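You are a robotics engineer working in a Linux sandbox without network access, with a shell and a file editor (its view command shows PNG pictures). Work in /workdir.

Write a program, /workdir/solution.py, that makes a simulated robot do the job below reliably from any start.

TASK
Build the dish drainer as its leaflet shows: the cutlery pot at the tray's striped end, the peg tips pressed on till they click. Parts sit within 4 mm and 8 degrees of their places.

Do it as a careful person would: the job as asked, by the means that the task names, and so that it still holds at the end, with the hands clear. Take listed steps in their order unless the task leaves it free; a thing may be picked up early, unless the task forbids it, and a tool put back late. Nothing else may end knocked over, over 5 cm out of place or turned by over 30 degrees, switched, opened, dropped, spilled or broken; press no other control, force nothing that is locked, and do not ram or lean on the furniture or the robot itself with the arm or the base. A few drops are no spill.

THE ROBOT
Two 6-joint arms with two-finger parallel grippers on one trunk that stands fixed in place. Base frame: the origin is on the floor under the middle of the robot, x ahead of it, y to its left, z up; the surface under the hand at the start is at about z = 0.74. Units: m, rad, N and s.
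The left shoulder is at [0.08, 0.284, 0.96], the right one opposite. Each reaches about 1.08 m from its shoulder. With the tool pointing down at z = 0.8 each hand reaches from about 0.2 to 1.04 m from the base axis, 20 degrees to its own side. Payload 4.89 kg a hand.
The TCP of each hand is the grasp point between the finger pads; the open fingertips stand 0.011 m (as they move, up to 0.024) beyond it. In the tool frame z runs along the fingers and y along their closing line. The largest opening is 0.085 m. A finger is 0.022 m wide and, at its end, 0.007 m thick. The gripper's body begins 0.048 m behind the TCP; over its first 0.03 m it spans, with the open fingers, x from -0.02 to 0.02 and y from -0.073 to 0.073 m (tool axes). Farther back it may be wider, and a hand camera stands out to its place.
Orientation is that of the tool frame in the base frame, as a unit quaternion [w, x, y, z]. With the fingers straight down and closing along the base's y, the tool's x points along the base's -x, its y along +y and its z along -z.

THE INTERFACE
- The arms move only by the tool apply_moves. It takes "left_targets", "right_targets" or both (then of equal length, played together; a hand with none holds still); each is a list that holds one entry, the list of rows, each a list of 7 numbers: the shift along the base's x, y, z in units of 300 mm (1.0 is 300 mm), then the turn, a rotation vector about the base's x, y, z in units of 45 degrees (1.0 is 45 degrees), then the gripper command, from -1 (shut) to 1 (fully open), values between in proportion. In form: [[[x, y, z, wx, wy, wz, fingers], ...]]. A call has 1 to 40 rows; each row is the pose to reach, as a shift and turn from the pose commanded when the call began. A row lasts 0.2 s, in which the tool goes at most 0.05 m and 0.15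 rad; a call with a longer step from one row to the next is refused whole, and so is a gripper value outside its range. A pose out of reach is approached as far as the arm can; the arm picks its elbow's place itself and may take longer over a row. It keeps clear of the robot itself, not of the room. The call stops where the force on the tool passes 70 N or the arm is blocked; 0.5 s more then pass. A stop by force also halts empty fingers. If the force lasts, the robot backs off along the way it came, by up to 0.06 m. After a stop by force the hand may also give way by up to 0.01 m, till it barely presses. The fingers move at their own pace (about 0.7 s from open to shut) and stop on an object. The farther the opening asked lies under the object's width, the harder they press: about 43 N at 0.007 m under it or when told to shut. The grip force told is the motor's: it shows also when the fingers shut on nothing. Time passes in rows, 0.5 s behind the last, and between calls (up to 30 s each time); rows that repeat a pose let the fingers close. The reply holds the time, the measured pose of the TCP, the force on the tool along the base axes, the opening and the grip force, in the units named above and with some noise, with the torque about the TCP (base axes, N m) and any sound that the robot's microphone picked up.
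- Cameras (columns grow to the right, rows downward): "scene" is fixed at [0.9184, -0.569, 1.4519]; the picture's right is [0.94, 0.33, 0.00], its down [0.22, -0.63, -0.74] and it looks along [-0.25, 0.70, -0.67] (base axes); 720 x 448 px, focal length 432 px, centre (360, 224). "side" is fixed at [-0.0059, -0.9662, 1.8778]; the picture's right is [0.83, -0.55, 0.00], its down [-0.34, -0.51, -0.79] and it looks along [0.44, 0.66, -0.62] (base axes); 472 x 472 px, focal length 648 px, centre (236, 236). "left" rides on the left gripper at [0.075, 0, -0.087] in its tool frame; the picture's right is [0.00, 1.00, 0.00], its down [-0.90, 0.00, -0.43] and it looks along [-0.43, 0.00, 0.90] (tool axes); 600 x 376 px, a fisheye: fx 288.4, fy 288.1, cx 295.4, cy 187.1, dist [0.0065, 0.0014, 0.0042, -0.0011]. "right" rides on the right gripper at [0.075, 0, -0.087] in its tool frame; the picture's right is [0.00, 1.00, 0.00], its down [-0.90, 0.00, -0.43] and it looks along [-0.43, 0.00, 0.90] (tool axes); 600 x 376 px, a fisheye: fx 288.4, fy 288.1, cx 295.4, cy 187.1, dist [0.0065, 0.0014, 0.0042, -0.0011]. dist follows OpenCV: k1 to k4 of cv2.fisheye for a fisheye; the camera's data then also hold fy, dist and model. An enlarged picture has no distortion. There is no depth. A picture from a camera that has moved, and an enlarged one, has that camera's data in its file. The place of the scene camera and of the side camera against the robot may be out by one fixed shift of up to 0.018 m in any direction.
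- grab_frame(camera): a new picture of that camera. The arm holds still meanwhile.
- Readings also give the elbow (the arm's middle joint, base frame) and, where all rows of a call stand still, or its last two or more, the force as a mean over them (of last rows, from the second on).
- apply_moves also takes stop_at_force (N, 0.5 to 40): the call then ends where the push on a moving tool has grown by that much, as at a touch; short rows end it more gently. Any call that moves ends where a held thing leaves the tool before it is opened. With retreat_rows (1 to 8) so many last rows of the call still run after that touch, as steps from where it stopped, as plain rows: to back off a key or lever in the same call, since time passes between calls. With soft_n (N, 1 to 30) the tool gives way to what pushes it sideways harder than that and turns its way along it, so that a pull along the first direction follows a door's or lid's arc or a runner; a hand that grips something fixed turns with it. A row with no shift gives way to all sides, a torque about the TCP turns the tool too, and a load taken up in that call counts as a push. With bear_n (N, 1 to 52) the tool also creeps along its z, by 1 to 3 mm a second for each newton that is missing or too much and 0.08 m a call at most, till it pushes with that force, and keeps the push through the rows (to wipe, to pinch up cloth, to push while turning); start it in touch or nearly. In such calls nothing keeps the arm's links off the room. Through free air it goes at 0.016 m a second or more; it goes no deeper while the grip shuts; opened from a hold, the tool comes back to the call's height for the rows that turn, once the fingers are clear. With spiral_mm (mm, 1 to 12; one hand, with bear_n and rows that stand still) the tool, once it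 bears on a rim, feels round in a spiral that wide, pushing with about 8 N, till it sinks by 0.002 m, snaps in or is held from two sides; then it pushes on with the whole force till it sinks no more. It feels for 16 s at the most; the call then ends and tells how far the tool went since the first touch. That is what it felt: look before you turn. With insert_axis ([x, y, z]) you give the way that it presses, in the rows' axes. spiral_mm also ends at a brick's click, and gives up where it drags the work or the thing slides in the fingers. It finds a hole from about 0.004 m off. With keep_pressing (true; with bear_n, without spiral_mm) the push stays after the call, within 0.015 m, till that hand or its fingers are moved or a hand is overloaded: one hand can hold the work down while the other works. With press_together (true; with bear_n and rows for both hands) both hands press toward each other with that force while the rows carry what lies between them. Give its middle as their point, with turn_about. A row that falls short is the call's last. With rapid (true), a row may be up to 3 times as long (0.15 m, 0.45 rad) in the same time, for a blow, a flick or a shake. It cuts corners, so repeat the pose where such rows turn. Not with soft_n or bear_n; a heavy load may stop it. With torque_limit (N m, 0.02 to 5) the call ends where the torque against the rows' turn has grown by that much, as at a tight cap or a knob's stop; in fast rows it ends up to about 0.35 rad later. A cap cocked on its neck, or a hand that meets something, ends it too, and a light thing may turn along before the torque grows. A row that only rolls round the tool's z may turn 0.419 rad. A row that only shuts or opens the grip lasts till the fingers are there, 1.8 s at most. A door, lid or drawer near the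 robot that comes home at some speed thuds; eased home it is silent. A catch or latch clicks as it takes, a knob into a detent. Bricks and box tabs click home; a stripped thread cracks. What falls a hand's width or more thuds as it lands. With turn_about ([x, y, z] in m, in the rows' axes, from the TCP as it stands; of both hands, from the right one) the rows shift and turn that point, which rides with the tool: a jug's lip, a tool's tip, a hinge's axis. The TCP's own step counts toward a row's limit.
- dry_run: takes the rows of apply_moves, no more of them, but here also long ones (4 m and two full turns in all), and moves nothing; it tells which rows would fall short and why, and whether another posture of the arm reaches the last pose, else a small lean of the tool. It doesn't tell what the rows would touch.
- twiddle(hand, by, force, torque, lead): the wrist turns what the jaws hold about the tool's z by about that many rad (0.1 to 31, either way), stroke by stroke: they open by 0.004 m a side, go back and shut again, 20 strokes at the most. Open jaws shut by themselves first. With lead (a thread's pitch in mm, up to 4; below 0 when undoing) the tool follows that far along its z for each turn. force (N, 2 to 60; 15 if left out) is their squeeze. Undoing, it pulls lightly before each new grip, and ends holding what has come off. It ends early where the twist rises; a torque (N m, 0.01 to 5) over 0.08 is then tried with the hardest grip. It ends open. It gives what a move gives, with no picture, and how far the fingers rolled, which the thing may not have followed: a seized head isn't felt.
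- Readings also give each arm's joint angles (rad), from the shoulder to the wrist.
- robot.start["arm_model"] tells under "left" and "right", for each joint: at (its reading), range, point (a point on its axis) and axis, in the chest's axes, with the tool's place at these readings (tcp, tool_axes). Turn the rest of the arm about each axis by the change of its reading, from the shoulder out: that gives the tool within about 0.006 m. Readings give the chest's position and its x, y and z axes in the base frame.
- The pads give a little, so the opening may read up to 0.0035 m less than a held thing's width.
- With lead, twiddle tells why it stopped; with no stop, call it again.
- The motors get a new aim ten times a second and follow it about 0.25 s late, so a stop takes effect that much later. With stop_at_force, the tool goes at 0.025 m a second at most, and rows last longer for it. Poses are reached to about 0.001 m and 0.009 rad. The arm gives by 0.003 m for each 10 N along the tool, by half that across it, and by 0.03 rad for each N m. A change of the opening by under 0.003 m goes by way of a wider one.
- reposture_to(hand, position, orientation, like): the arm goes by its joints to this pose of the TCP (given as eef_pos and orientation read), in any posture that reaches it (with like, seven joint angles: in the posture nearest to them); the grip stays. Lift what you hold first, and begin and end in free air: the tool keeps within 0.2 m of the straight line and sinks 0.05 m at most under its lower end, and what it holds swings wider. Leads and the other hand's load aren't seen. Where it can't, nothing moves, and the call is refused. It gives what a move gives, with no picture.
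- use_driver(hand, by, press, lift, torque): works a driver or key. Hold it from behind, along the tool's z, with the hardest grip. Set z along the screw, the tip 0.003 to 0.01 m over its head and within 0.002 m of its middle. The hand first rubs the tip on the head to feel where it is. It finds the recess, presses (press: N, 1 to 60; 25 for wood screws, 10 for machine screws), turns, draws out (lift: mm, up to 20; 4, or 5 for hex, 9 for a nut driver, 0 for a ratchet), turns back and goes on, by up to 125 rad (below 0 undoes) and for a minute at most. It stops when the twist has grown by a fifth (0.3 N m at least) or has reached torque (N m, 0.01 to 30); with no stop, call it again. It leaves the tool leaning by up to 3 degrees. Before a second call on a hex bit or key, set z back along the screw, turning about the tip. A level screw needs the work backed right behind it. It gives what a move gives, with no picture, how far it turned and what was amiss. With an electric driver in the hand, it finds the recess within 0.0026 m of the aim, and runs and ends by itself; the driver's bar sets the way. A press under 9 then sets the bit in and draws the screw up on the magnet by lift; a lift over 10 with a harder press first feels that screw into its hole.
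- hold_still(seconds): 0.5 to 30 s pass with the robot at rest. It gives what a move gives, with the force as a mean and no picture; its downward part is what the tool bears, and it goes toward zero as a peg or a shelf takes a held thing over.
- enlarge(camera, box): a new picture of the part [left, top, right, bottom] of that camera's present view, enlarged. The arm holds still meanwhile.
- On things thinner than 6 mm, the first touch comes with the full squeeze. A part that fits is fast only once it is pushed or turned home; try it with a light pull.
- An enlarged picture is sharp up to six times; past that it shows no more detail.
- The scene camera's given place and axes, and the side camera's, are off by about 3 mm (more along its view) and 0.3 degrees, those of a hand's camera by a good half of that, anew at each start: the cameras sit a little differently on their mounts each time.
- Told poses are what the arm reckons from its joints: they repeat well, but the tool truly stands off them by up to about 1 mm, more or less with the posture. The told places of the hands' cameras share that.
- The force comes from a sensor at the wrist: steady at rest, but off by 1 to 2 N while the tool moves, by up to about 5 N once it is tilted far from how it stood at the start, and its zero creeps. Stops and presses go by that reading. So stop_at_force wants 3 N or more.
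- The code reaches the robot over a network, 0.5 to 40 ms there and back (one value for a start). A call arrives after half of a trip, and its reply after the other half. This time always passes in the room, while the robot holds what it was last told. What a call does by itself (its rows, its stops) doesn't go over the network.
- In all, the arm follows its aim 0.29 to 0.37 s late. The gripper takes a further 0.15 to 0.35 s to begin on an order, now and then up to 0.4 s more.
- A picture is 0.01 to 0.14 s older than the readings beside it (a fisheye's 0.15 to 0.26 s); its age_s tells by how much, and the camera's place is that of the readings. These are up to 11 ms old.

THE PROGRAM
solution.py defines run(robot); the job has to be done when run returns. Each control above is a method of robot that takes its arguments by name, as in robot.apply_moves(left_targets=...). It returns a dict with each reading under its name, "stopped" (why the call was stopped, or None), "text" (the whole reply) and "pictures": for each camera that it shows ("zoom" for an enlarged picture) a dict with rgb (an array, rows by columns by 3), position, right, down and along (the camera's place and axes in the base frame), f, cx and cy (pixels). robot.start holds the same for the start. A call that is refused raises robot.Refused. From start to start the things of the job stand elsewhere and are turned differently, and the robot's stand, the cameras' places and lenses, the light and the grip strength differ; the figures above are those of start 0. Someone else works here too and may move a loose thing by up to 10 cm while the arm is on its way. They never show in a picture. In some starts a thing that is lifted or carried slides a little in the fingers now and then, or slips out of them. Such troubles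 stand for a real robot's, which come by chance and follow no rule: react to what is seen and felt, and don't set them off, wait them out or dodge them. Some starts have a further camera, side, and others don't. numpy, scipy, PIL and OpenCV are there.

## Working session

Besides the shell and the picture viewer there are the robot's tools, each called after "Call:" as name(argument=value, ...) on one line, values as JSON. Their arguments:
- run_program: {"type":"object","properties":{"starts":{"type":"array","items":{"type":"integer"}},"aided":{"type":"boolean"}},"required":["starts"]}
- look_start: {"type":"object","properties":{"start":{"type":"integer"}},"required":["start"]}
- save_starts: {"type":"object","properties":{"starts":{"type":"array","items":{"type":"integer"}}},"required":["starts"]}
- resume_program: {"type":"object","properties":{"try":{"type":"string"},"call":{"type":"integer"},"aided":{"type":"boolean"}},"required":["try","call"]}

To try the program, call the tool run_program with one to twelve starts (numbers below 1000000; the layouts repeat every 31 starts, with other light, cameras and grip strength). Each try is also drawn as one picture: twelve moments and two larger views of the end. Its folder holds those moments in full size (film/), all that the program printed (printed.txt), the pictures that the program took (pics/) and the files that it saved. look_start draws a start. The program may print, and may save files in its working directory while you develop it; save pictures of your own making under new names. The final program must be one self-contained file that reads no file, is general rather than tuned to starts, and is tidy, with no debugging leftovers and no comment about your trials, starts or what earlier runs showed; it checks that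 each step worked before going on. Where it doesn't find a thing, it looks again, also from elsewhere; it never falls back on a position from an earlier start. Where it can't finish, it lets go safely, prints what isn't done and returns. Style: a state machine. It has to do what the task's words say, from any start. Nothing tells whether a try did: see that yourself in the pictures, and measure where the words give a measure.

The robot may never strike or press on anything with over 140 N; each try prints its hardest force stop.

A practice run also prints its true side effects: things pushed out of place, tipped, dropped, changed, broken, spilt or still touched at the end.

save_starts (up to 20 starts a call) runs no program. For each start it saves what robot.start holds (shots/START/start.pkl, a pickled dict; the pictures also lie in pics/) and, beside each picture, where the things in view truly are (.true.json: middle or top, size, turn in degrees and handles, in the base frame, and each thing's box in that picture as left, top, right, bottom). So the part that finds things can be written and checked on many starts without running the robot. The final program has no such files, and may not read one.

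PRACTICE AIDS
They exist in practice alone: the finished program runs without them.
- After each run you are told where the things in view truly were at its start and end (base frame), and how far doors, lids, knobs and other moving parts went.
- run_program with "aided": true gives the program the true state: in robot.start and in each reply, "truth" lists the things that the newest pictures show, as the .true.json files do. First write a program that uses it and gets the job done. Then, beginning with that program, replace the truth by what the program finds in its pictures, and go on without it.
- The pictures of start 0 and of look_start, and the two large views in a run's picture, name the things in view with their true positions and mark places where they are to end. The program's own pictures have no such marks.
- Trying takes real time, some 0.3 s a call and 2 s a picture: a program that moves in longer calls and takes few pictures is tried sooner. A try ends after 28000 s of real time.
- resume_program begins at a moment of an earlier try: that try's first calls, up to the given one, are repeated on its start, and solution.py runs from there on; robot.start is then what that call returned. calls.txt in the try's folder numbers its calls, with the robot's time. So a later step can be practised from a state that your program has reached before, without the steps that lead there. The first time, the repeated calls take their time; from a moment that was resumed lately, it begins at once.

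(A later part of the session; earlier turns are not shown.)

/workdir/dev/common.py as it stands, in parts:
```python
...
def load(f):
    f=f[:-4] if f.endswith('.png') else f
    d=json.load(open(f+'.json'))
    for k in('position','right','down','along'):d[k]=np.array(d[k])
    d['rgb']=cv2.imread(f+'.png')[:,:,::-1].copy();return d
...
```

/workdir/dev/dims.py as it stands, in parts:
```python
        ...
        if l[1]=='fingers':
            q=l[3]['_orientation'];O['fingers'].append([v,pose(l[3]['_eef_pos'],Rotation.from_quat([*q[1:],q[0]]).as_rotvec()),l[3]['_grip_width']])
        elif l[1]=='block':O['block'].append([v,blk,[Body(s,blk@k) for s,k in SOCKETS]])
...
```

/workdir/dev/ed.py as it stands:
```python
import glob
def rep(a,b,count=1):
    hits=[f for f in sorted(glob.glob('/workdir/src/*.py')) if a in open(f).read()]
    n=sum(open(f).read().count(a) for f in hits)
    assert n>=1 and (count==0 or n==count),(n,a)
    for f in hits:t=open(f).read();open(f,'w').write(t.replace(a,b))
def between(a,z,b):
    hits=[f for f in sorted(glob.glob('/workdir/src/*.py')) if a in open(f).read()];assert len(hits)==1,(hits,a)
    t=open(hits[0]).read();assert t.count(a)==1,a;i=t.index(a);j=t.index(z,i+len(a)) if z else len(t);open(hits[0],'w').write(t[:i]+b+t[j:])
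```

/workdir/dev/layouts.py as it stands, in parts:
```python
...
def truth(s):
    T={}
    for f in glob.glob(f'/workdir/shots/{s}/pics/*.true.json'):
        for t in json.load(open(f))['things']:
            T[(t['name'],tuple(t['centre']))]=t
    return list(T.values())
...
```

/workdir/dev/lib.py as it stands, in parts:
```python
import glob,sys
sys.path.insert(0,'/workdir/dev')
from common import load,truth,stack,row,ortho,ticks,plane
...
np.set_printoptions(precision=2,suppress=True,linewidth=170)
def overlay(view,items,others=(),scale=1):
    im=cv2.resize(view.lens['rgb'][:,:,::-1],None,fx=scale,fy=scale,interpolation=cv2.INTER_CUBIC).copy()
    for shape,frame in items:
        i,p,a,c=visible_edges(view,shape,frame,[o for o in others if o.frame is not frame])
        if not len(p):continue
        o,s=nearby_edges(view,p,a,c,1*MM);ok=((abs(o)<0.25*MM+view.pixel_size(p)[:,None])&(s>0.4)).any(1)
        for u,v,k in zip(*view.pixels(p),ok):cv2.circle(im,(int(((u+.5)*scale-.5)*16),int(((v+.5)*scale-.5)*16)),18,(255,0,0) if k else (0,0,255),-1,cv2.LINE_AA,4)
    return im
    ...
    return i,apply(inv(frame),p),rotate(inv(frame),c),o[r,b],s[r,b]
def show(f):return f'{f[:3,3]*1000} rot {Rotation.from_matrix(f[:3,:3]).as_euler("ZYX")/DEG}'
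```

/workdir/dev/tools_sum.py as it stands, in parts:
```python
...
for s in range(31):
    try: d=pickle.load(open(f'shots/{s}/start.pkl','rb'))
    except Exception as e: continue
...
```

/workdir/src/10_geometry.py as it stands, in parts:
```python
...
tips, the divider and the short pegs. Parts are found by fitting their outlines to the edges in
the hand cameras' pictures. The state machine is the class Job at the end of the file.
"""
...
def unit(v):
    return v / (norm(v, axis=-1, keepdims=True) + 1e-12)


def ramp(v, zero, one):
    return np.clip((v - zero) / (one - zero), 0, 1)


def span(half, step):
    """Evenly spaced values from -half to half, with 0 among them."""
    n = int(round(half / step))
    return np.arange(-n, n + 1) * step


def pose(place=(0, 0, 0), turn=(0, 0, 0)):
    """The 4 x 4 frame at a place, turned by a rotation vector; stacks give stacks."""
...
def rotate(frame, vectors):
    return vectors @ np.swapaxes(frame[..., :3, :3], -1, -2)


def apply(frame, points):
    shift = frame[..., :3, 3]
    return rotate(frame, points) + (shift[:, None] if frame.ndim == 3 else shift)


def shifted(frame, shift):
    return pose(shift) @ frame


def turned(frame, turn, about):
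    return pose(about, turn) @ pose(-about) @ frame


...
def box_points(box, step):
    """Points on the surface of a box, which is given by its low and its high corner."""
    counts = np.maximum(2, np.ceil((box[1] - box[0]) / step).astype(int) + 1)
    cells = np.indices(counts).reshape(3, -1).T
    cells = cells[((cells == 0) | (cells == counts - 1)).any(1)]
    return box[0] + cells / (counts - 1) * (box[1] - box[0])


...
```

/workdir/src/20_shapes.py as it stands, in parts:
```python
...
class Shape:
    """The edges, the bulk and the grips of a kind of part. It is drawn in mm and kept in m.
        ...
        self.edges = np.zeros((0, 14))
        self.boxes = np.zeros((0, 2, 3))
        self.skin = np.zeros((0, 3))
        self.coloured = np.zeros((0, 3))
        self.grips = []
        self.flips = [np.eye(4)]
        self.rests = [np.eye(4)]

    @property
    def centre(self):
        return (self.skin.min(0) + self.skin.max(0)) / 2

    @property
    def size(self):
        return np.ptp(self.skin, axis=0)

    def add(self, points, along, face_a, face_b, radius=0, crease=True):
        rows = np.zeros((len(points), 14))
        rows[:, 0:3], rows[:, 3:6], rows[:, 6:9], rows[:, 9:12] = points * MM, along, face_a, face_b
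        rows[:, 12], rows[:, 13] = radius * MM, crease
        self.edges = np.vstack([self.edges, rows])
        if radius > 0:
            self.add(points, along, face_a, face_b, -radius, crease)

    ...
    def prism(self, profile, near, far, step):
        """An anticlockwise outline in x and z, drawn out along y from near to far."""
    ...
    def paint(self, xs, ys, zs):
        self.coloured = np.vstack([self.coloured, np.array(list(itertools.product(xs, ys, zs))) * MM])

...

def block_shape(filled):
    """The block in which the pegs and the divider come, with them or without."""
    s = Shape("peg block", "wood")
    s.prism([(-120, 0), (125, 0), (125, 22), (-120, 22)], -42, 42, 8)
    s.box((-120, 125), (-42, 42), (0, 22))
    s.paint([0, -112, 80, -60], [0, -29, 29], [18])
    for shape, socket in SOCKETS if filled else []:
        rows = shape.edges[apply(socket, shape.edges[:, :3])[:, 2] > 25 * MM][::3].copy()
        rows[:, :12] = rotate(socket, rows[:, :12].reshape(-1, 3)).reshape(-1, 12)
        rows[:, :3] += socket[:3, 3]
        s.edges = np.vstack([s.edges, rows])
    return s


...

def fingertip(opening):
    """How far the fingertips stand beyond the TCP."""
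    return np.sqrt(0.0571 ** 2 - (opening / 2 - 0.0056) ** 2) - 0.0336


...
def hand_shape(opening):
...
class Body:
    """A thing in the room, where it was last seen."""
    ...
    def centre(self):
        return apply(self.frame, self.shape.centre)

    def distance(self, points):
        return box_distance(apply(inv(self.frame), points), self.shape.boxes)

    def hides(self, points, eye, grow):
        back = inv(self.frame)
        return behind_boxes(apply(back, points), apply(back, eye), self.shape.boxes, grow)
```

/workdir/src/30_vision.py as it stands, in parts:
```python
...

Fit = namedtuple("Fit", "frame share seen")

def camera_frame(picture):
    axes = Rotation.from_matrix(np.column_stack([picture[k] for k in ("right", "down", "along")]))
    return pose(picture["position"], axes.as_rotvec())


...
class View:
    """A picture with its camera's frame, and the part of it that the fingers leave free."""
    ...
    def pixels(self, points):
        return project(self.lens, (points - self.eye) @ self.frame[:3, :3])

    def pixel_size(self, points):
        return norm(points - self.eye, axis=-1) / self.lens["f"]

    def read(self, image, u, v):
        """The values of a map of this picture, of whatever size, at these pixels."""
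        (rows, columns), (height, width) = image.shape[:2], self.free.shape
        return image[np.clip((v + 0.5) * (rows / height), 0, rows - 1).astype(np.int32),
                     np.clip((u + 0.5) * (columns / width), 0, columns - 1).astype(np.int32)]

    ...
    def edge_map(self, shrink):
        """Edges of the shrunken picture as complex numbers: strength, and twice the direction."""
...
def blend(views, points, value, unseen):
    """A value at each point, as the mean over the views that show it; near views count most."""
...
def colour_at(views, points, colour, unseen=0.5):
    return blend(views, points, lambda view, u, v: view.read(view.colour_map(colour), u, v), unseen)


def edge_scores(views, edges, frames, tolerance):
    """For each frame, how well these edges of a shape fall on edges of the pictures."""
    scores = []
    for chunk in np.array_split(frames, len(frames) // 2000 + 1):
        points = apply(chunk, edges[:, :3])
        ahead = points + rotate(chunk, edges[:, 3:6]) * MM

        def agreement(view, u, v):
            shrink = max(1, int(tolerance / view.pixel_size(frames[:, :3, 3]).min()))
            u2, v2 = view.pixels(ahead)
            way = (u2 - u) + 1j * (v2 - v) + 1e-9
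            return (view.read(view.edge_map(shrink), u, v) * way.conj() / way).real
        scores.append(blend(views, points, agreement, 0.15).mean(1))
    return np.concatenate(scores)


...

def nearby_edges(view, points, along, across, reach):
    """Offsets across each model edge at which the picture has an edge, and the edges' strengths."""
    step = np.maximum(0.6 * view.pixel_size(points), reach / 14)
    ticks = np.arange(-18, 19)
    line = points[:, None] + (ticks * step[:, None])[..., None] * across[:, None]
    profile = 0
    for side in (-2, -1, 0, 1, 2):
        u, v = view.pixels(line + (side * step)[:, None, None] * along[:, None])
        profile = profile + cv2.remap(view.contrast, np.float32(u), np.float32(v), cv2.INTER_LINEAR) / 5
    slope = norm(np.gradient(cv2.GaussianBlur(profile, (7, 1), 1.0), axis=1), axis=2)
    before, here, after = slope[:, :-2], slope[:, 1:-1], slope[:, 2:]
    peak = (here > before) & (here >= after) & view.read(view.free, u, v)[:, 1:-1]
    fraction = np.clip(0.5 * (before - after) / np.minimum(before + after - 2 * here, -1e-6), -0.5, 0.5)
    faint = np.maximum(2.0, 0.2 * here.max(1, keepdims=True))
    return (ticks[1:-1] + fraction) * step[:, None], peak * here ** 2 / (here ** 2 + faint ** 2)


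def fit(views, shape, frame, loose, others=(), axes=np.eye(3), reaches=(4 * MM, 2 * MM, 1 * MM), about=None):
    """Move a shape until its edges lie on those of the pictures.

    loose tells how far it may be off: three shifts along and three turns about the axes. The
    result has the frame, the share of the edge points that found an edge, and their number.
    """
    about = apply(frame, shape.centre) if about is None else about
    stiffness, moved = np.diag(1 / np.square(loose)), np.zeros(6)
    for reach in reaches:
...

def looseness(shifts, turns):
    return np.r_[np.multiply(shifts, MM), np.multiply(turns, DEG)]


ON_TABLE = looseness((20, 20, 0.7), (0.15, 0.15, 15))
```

View /workdir/view/a.png

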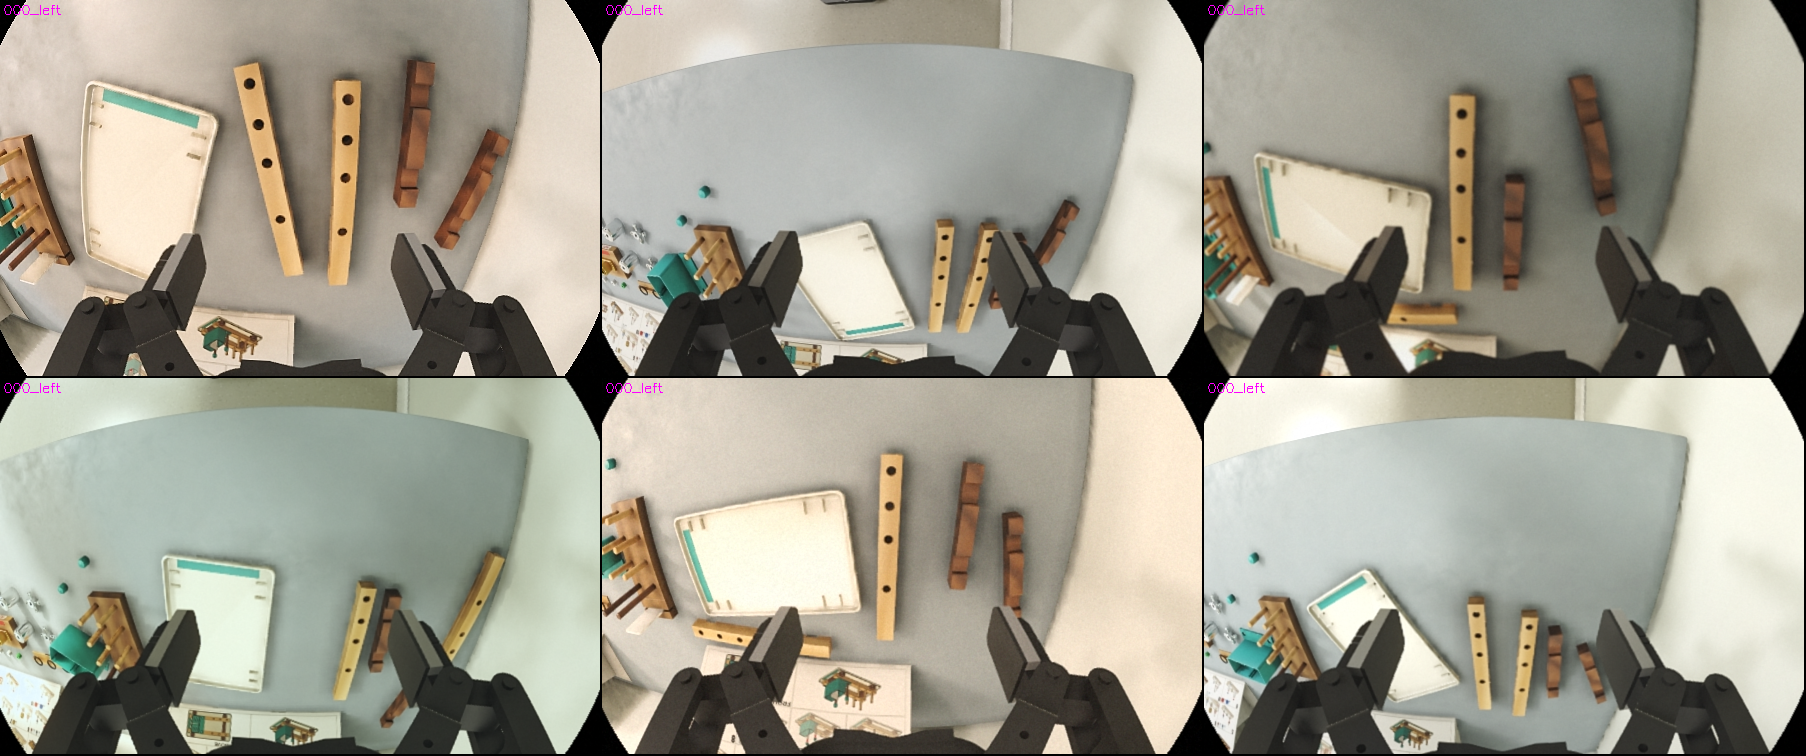

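```bash
cd /workdir && cat > /tmp/e.py <<'EOF'
import sys;sys.path.insert(0,'/workdir/dev')
from ed import *
between("def block_shape(filled):","def fingertip",'''def block_shape():
    """The block in which the pegs and the divider come."""
    s = Shape("peg block", "wood")
    s.prism([(-120, 0), (125, 0), (125, 22), (-120, 22)], -42, 42, 8)
    s.box((-120, 125), (-42, 42), (0, 22))
    s.paint([0, -112, 80, -60], [0, -29, 29], [18])
    return s


def leaflet_shape():
    """The leaflet's board, which leans back from its lower edge."""
    s = Shape("leaflet")
    s.prism([(0, 0), (4, 0), (163, 254), (159, 254)], -210, 210, 10)
    for step in range(20):
        s.box((8 * step, 8 * step + 8), (-210, 210), (12.7 * step, 12.7 * step + 10))
    return s


BLOCK, LEAFLET = block_shape(), leaflet_shape()


''')
rep('Fit = namedtuple("Fit", "frame share seen")','Fit = namedtuple("Fit", "motion share seen")')
between("def edge_scores(","def nearby_edges",'''def outline(body, eye):
    """The edge points that a body shows to the eye: places, directions along and across them."""
    edges = body.shape.edges
    points = apply(body.frame, edges[:, :3])
    along, face_a, face_b = (rotate(body.frame, edges[:, i:i + 3]) for i in (3, 6, 9))
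    radius, crease = edges[:, 12], edges[:, 13] > 0
    to_eye = unit(eye - points)
    across = unit(np.cross(along, to_eye))
    bulge = across * radius[:, None]
    points = points + bulge
    sees_a, sees_b = dot(face_a, to_eye) > 0.04, dot(face_b, to_eye) > 0.04
    on_arc = np.minimum(dot(bulge, face_a), dot(bulge, face_b)) >= -0.2 * abs(radius)
    shown = np.where(radius != 0, on_arc, np.where(crease, sees_a | sees_b, sees_a ^ sees_b))
    shown &= abs(dot(along, to_eye)) < 0.985
    if not body.shape.round:
        shown &= ~body.hides(points, eye, -0.6 * MM)
    return points[shown], along[shown], across[shown]


def visible_edges(view, bodies, others=()):
    """The outlines of the bodies, as far as they are in the picture and nothing hides them."""
    outlines = [outline(body, view.eye) for body in bodies]
    owner = np.concatenate([np.full(len(points), i) for i, (points, _, _) in enumerate(outlines)])
    points, along, across = (np.concatenate(column) for column in zip(*outlines))
    shown = view.read(view.free, *view.pixels(points))
    for i, body in enumerate([*bodies, *(other for other in others if other not in bodies)]):
        exposed = shown & (owner != i)
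        shown[exposed] = ~body.hides(points[exposed], view.eye, 0.5 * MM)
    return points[shown], along[shown], across[shown]


''')
between("def fit(views","def looseness",'''def fit(views, bodies, loose, others=(), axes=None, reaches=(4 * MM, 2 * MM, 1 * MM)):
    """The common motion that lays the bodies' edges on those of the pictures.

    loose tells how far they may be off: three shifts along and three turns about the axes of a
    frame. The result also has the share of the edge points that found an edge, and their number.
    """
    axes = pose(bodies[0].centre) if axes is None else axes
    stiffness, moved, motion = np.diag(1 / np.square(loose)), np.zeros(6), np.eye(4)
    for reach in reaches:
        about, found = apply(motion, axes[:3, 3]), []
        for view in views:
            points, along, across = visible_edges(view, [body.moved(motion) for body in bodies],
                                                  [other for other in others if other not in bodies])
            if len(points):
                lever = np.hstack([across @ axes[:3, :3], np.cross(points - about, across) @ axes[:3, :3]])
                found.append((lever, view.pixel_size(points), *nearby_edges(view, points, along, across, reach)))
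        if not found:
            return Fit(motion, 0.0, 0)
        lever, pixel, offsets, strengths = (np.concatenate(column) for column in zip(*found))
        rows, step = np.arange(len(lever)), np.zeros(6)
        for narrowing in (0.7, 0.55, 0.4, 0.3, 0.25, 0.2):
            width = np.maximum(narrowing * reach, 0.8 * pixel)
            appeal = strengths * np.exp(-0.5 * ((offsets - (lever @ step)[:, None]) / width[:, None]) ** 2)
            best = appeal.argmax(1)
            weighted = lever.T * appeal[rows, best] / (0.3 * MM + pixel) ** 2
            step = np.linalg.solve(weighted @ lever + stiffness, weighted @ offsets[rows, best] - stiffness @ moved)
        motion = shifted(turned(motion, rotate(axes, step[3:]), about), rotate(axes, step[:3]))
        moved += step
    near = abs(offsets[rows, best] - lever @ step) < 0.25 * MM + pixel
    return Fit(motion, np.average(near & (strengths[rows, best] > 0.4), weights=pixel ** -3), len(rows))


''')
rep('''ON_TABLE = looseness((20, 20, 0.7), (0.15, 0.15, 15))
''','''ON_TABLE = looseness((20, 20, 0.7), (0.15, 0.15, 15))


def edge_scores(views, body, motions, tolerance):
    """For each motion of a body, how well its outline from above falls on edges of the pictures."""
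    points, along, _ = outline(body, body.centre + 9 * Z)
    some = np.linspace(0, len(points) - 1, 64).astype(int)
    places = apply(motions, body.centre[None])
    shrink = {view: max(1, int(tolerance / view.pixel_size(places).min())) for view in views}
    scores = []
    for chunk in np.array_split(motions, len(motions) // 2000 + 1):
        def agreement(view, u, v):
            u2, v2 = view.pixels(apply(chunk, points[some] + along[some] * MM))
            way = (u2 - u) + 1j * (v2 - v) + 1e-9
            return (view.read(view.edge_map(shrink[view]), u, v) * way.conj() / way).real
        scores.append(blend(views, apply(chunk, points[some]), agreement, 0.15).mean(1))
    return np.concatenate(scores)


def coloured_motions(views, body, places, step):
    """The motions, each to one of the places, after which a body lies where its colour shows."""
    marks = apply(body.frame, body.shape.coloured)
    pivot = marks[0] * (1, 1, 0)
    places = places[colour_at(views, places + marks[0] - pivot, body.shape.colour, 0) > 0.45]
    radius = norm((body.skin - pivot)[:, :2], axis=1).max()
    count = 1 if body.shape.round and abs(body.frame[2, 2]) > 0.9 else int(4 * radius / step)
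    turns = pose(turn=np.outer(np.arange(count) * 2 * np.pi / count, Z)) @ pose(-pivot)
    at, turn = np.indices((len(places), count), np.int32).reshape(2, -1)
    missing = np.zeros(len(at))
    for i, mark in enumerate(apply(turns, marks).swapaxes(0, 1)):
        missing += 1 - colour_at(views, places[at] + mark[turn], body.shape.colour)
        kept = missing < 0.4 + 0.25 * (i + 1)
        at, turn, missing = at[kept], turn[kept], missing[kept]
    best = np.argsort(missing)[:12000]
    motions = turns[turn[best]]
    motions[:, :3, 3] += places[at[best]]
    return motions, 1 - missing[best] / len(marks)


def likely_motions(views, body, places, step, count):
    """The few motions of a body, all unlike, that suit its colour and its outline best."""
    motions, scores = coloured_motions(views, body, places, step)
    if not len(motions):
        return []
    scores = 0.5 * scores + edge_scores(views, body, motions, 0.8 * step)
    ends, chosen = apply(motions, body.skin[[0, -1]]), []
    while len(chosen) < count and scores.max() > 0.45:
        best = scores.argmax()
        chosen.append(motions[best])
        scores[norm(ends - ends[best], axis=2).max(1) < 14 * MM] = 0
    return chosen
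''')
rep('''def ramp(''','''def dot(a, b):
    return (a * b).sum(-1)


def ramp(''')
rep('''    def distance(self, points):''','''    @property
    def skin(self):
        return apply(self.frame, self.shape.skin)

    def moved(self, motion):
        return Body(self.shape, motion @ self.frame)

    def distance(self, points):''')
EOF
python /tmp/e.py; python - <<'EOF'
t=open('/workdir/dev/lib.py').read()
i=t.index('def overlay');j=t.index('def show')
t=t[:i]+'''def overlay(view,bodies,others=(),scale=1):
    im=cv2.resize(view.lens['rgb'][:,:,::-1],None,fx=scale,fy=scale,interpolation=cv2.INTER_CUBIC if scale>=1 else cv2.INTER_AREA).copy()
    if not bodies:return im
    p,a,c=visible_edges(view,bodies,others)
    if not len(p):return im
    o,s=nearby_edges(view,p,a,c,1*MM);ok=((abs(o)<0.25*MM+view.pixel_size(p)[:,None])&(s>0.4)).any(1)
    for u,v,k in zip(*view.pixels(p),ok):cv2.circle(im,(int(((u+.5)*scale-.5)*16),int(((v+.5)*scale-.5)*16)),14,(255,0,0) if k else (0,0,255),-1,cv2.LINE_AA,4)
    return im
def resid(view,body,others=(),reach=1.5*MM):
    p,a,c=visible_edges(view,[body],others);o,s=nearby_edges(view,p,a,c,reach)
    b=(s*np.exp(-0.5*(o/(reach*.6))**2)).argmax(1);r=np.arange(len(p))
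    return apply(inv(body.frame),p),rotate(inv(body.frame),c),o[r,b],s[r,b]
def true_bodies(things):
    out=[]
    for t in things:
        f=pose((*t['centre'][:2],t['foot_top_z'][0]),t['yaw']*DEG*Z);n=t['name']
        S={'enamel drainer tray':TRAY,'notched bearer':BEARER,'drilled rail':RAIL,'cutlery pot':POT,'peg tip':TIP,'short peg':SHORT_PEG,'long peg':LONG_PEG,'pot divider':DIVIDER}.get(n)
        if S is None:continue
        if S is BEARER:f=f@pose(turn=np.pi/2*Z)
        if S is POT:f=f@pose((0.0165,0,0))
        if S is DIVIDER:out.append(Body(BLOCK,pose((t['centre'][0]-0.105,t['centre'][1],0.74))))
        out.append(Body(S,f))
    return out
'''+t[j:]
open('/workdir/dev/lib.py','w').write(t)
EOF
cat > /tmp/t.py <<'EOF'
import sys,time;sys.path.insert(0,'/workdir/dev')
from lib import *
def mkview(st,h):
    q=st[h+'_orientation'];tool=pose(st[h+'_eef_pos'],Rotation.from_quat([*q[1:],q[0]]).as_rotvec());p=st['pictures'][h]
    return View(p,camera_frame(p),[apply(tool,box_points(b,0.008)) for b in hand_shape(0.085).boxes[:10]])
step=4*MM
places=np.array([(0.75+x,0.1+y,0.74) for x in span(0.45,step) for y in span(0.65,step)])
for s in range(int(sys.argv[1]),31,4):
    st=pickle.load(open(f'shots/{s}/start.pkl','rb'));views=[mkview(st,h) for h in('left','right')];T=true_bodies(truth(s));o=f'{s:2d}';t0=time.time()
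    for sh in(TRAY,POT,BLOCK,RAIL,BEARER,TIP):
        G=[Body(sh,np.eye(4))]+([Body(*k) for k in SOCKETS] if sh is BLOCK else [])
        R=[]
        for m in likely_motions(views,G[0],places,step,12):
            f=fit(views,[g.moved(m) for g in G],ON_TABLE,reaches=(6*MM,3*MM,2*MM));R.append((f.share,f.motion@m))
        good=lambda F,t:norm((F-t.frame)[:3,3])<0.008 and (sh is TIP or (abs(F[:3,0]@t.frame[:3,0]) if sh is BEARER else F[:3,0]@t.frame[:3,0])>0.99)
        ts=[t for t in T if t.shape is sh]
        o+=f' | {sh.name[-5:]} '+','.join('%.2f'%max([a for a,F in R if good(F,t)],default=0) for t in ts)+' x%.2f'%max([a for a,F in R if not any(good(F,t) for t in ts)],default=0)
    print(o,'%.0fs'%(time.time()-t0))
EOF
export OMP_NUM_THREADS=1 OPENBLAS_NUM_THREADS=1; (python /tmp/t.py 0 > /tmp/o0 2>&1 & python /tmp/t.py 1 > /tmp/o1 2>&1; wait); cat /tmp/o0 /tmp/o1
```

```text
 0 | tray 1.00 x0.68 | pot 0.84 x0.61 | block 0.87 x0.65 | rail 0.87,0.91 x0.70 | earer 0.90,0.96 x0.00 | tip 0.94 x0.94 5s
 4 | tray 0.97 x0.43 | pot 0.77 x0.60 | block 0.86 x0.52 | rail 0.83,0.96 x0.91 | earer 0.95,0.93 x0.68 | tip 0.83 x0.83 4s
 8 | tray 0.74 x0.58 | pot 0.00 x0.41 | block 0.81 x0.49 | rail 0.87,0.79 x0.64 | earer 0.91,0.00 x0.95 | tip 0.93 x0.92 3s
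12 | tray 1.00 x0.65 | pot 0.77 x0.53 | block 0.87 x0.58 | rail 1.00,0.96 x0.76 | earer 0.90,0.93 x0.00 | tip 0.92 x0.84 3s
16 | tray 1.00 x0.74 | pot 0.78 x0.49 | block 0.88 x0.56 | rail 0.88,1.00 x0.69 | earer 0.93,0.91 x0.66 | tip 0.87 x0.94 4s
20 | tray 0.87 x0.53 | pot 0.84 x0.62 | block 0.72 x0.48 | rail 0.92,0.92 x0.62 | earer 0.97,0.95 x0.64 | tip 0.70 x0.88 4s
24 | tray 0.98 x0.76 | pot 0.90 x0.73 | block 0.85 x0.58 | rail 0.85,0.96 x0.77 | earer 0.89,0.96 x0.55 | tip 0.83 x0.52 3s
28 | tray 0.76 x0.55 | pot 0.80 x0.54 | block 0.84 x0.53 | rail 0.82,0.75 x0.55 | earer 0.86,0.96 x0.00 | tip 0.84 x0.89 4s
 1 | tray 0.96 x0.92 | pot 0.86 x0.65 | block 0.66 x0.49 | rail 0.81,0.92 x0.69 | earer 0.82,0.90 x0.53 | tip 0.84 x0.90 5s
 5 | tray 0.00 x0.50 | pot 0.82 x0.63 | block 0.73 x0.50 | rail 0.87,0.82 x0.75 | earer 0.82,0.00 x0.51 | tip 0.90 x0.84 4s
 9 | tray 0.82 x0.43 | pot 0.83 x0.51 | block 0.80 x0.62 | rail 0.93,0.86 x0.78 | earer 0.78,0.85 x0.57 | tip 0.81 x0.84 4s
13 | tray 0.99 x0.80 | pot 0.78 x0.54 | block 0.86 x0.51 | rail 0.90,0.78 x0.70 | earer 0.86,0.79 x0.69 | tip 0.88 x0.92 4s
17 | tray 1.00 x0.50 | pot 0.65 x0.36 | block 0.81 x0.56 | rail 0.89,0.94 x0.74 | earer 0.90,0.93 x0.62 | tip 0.92 x0.90 3s
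21 | tray 0.94 x0.40 | pot 0.76 x0.70 | block 0.73 x0.59 | rail 0.87,0.79 x0.69 | earer 0.88,0.83 x0.44 | tip 0.92 x0.82 4s
25 | tray 0.99 x0.45 | pot 0.84 x0.76 | block 0.68 x0.54 | rail 0.99,0.84 x0.86 | earer 0.79,0.87 x0.68 | tip 0.84 x0.92 4s
29 | tray 0.96 x0.49 | pot 0.65 x0.49 | block 0.62 x0.43 | rail 0.89,0.90 x0.72 | earer 0.88,0.85 x0.37 | tip 0.71 x1.00 5s
```

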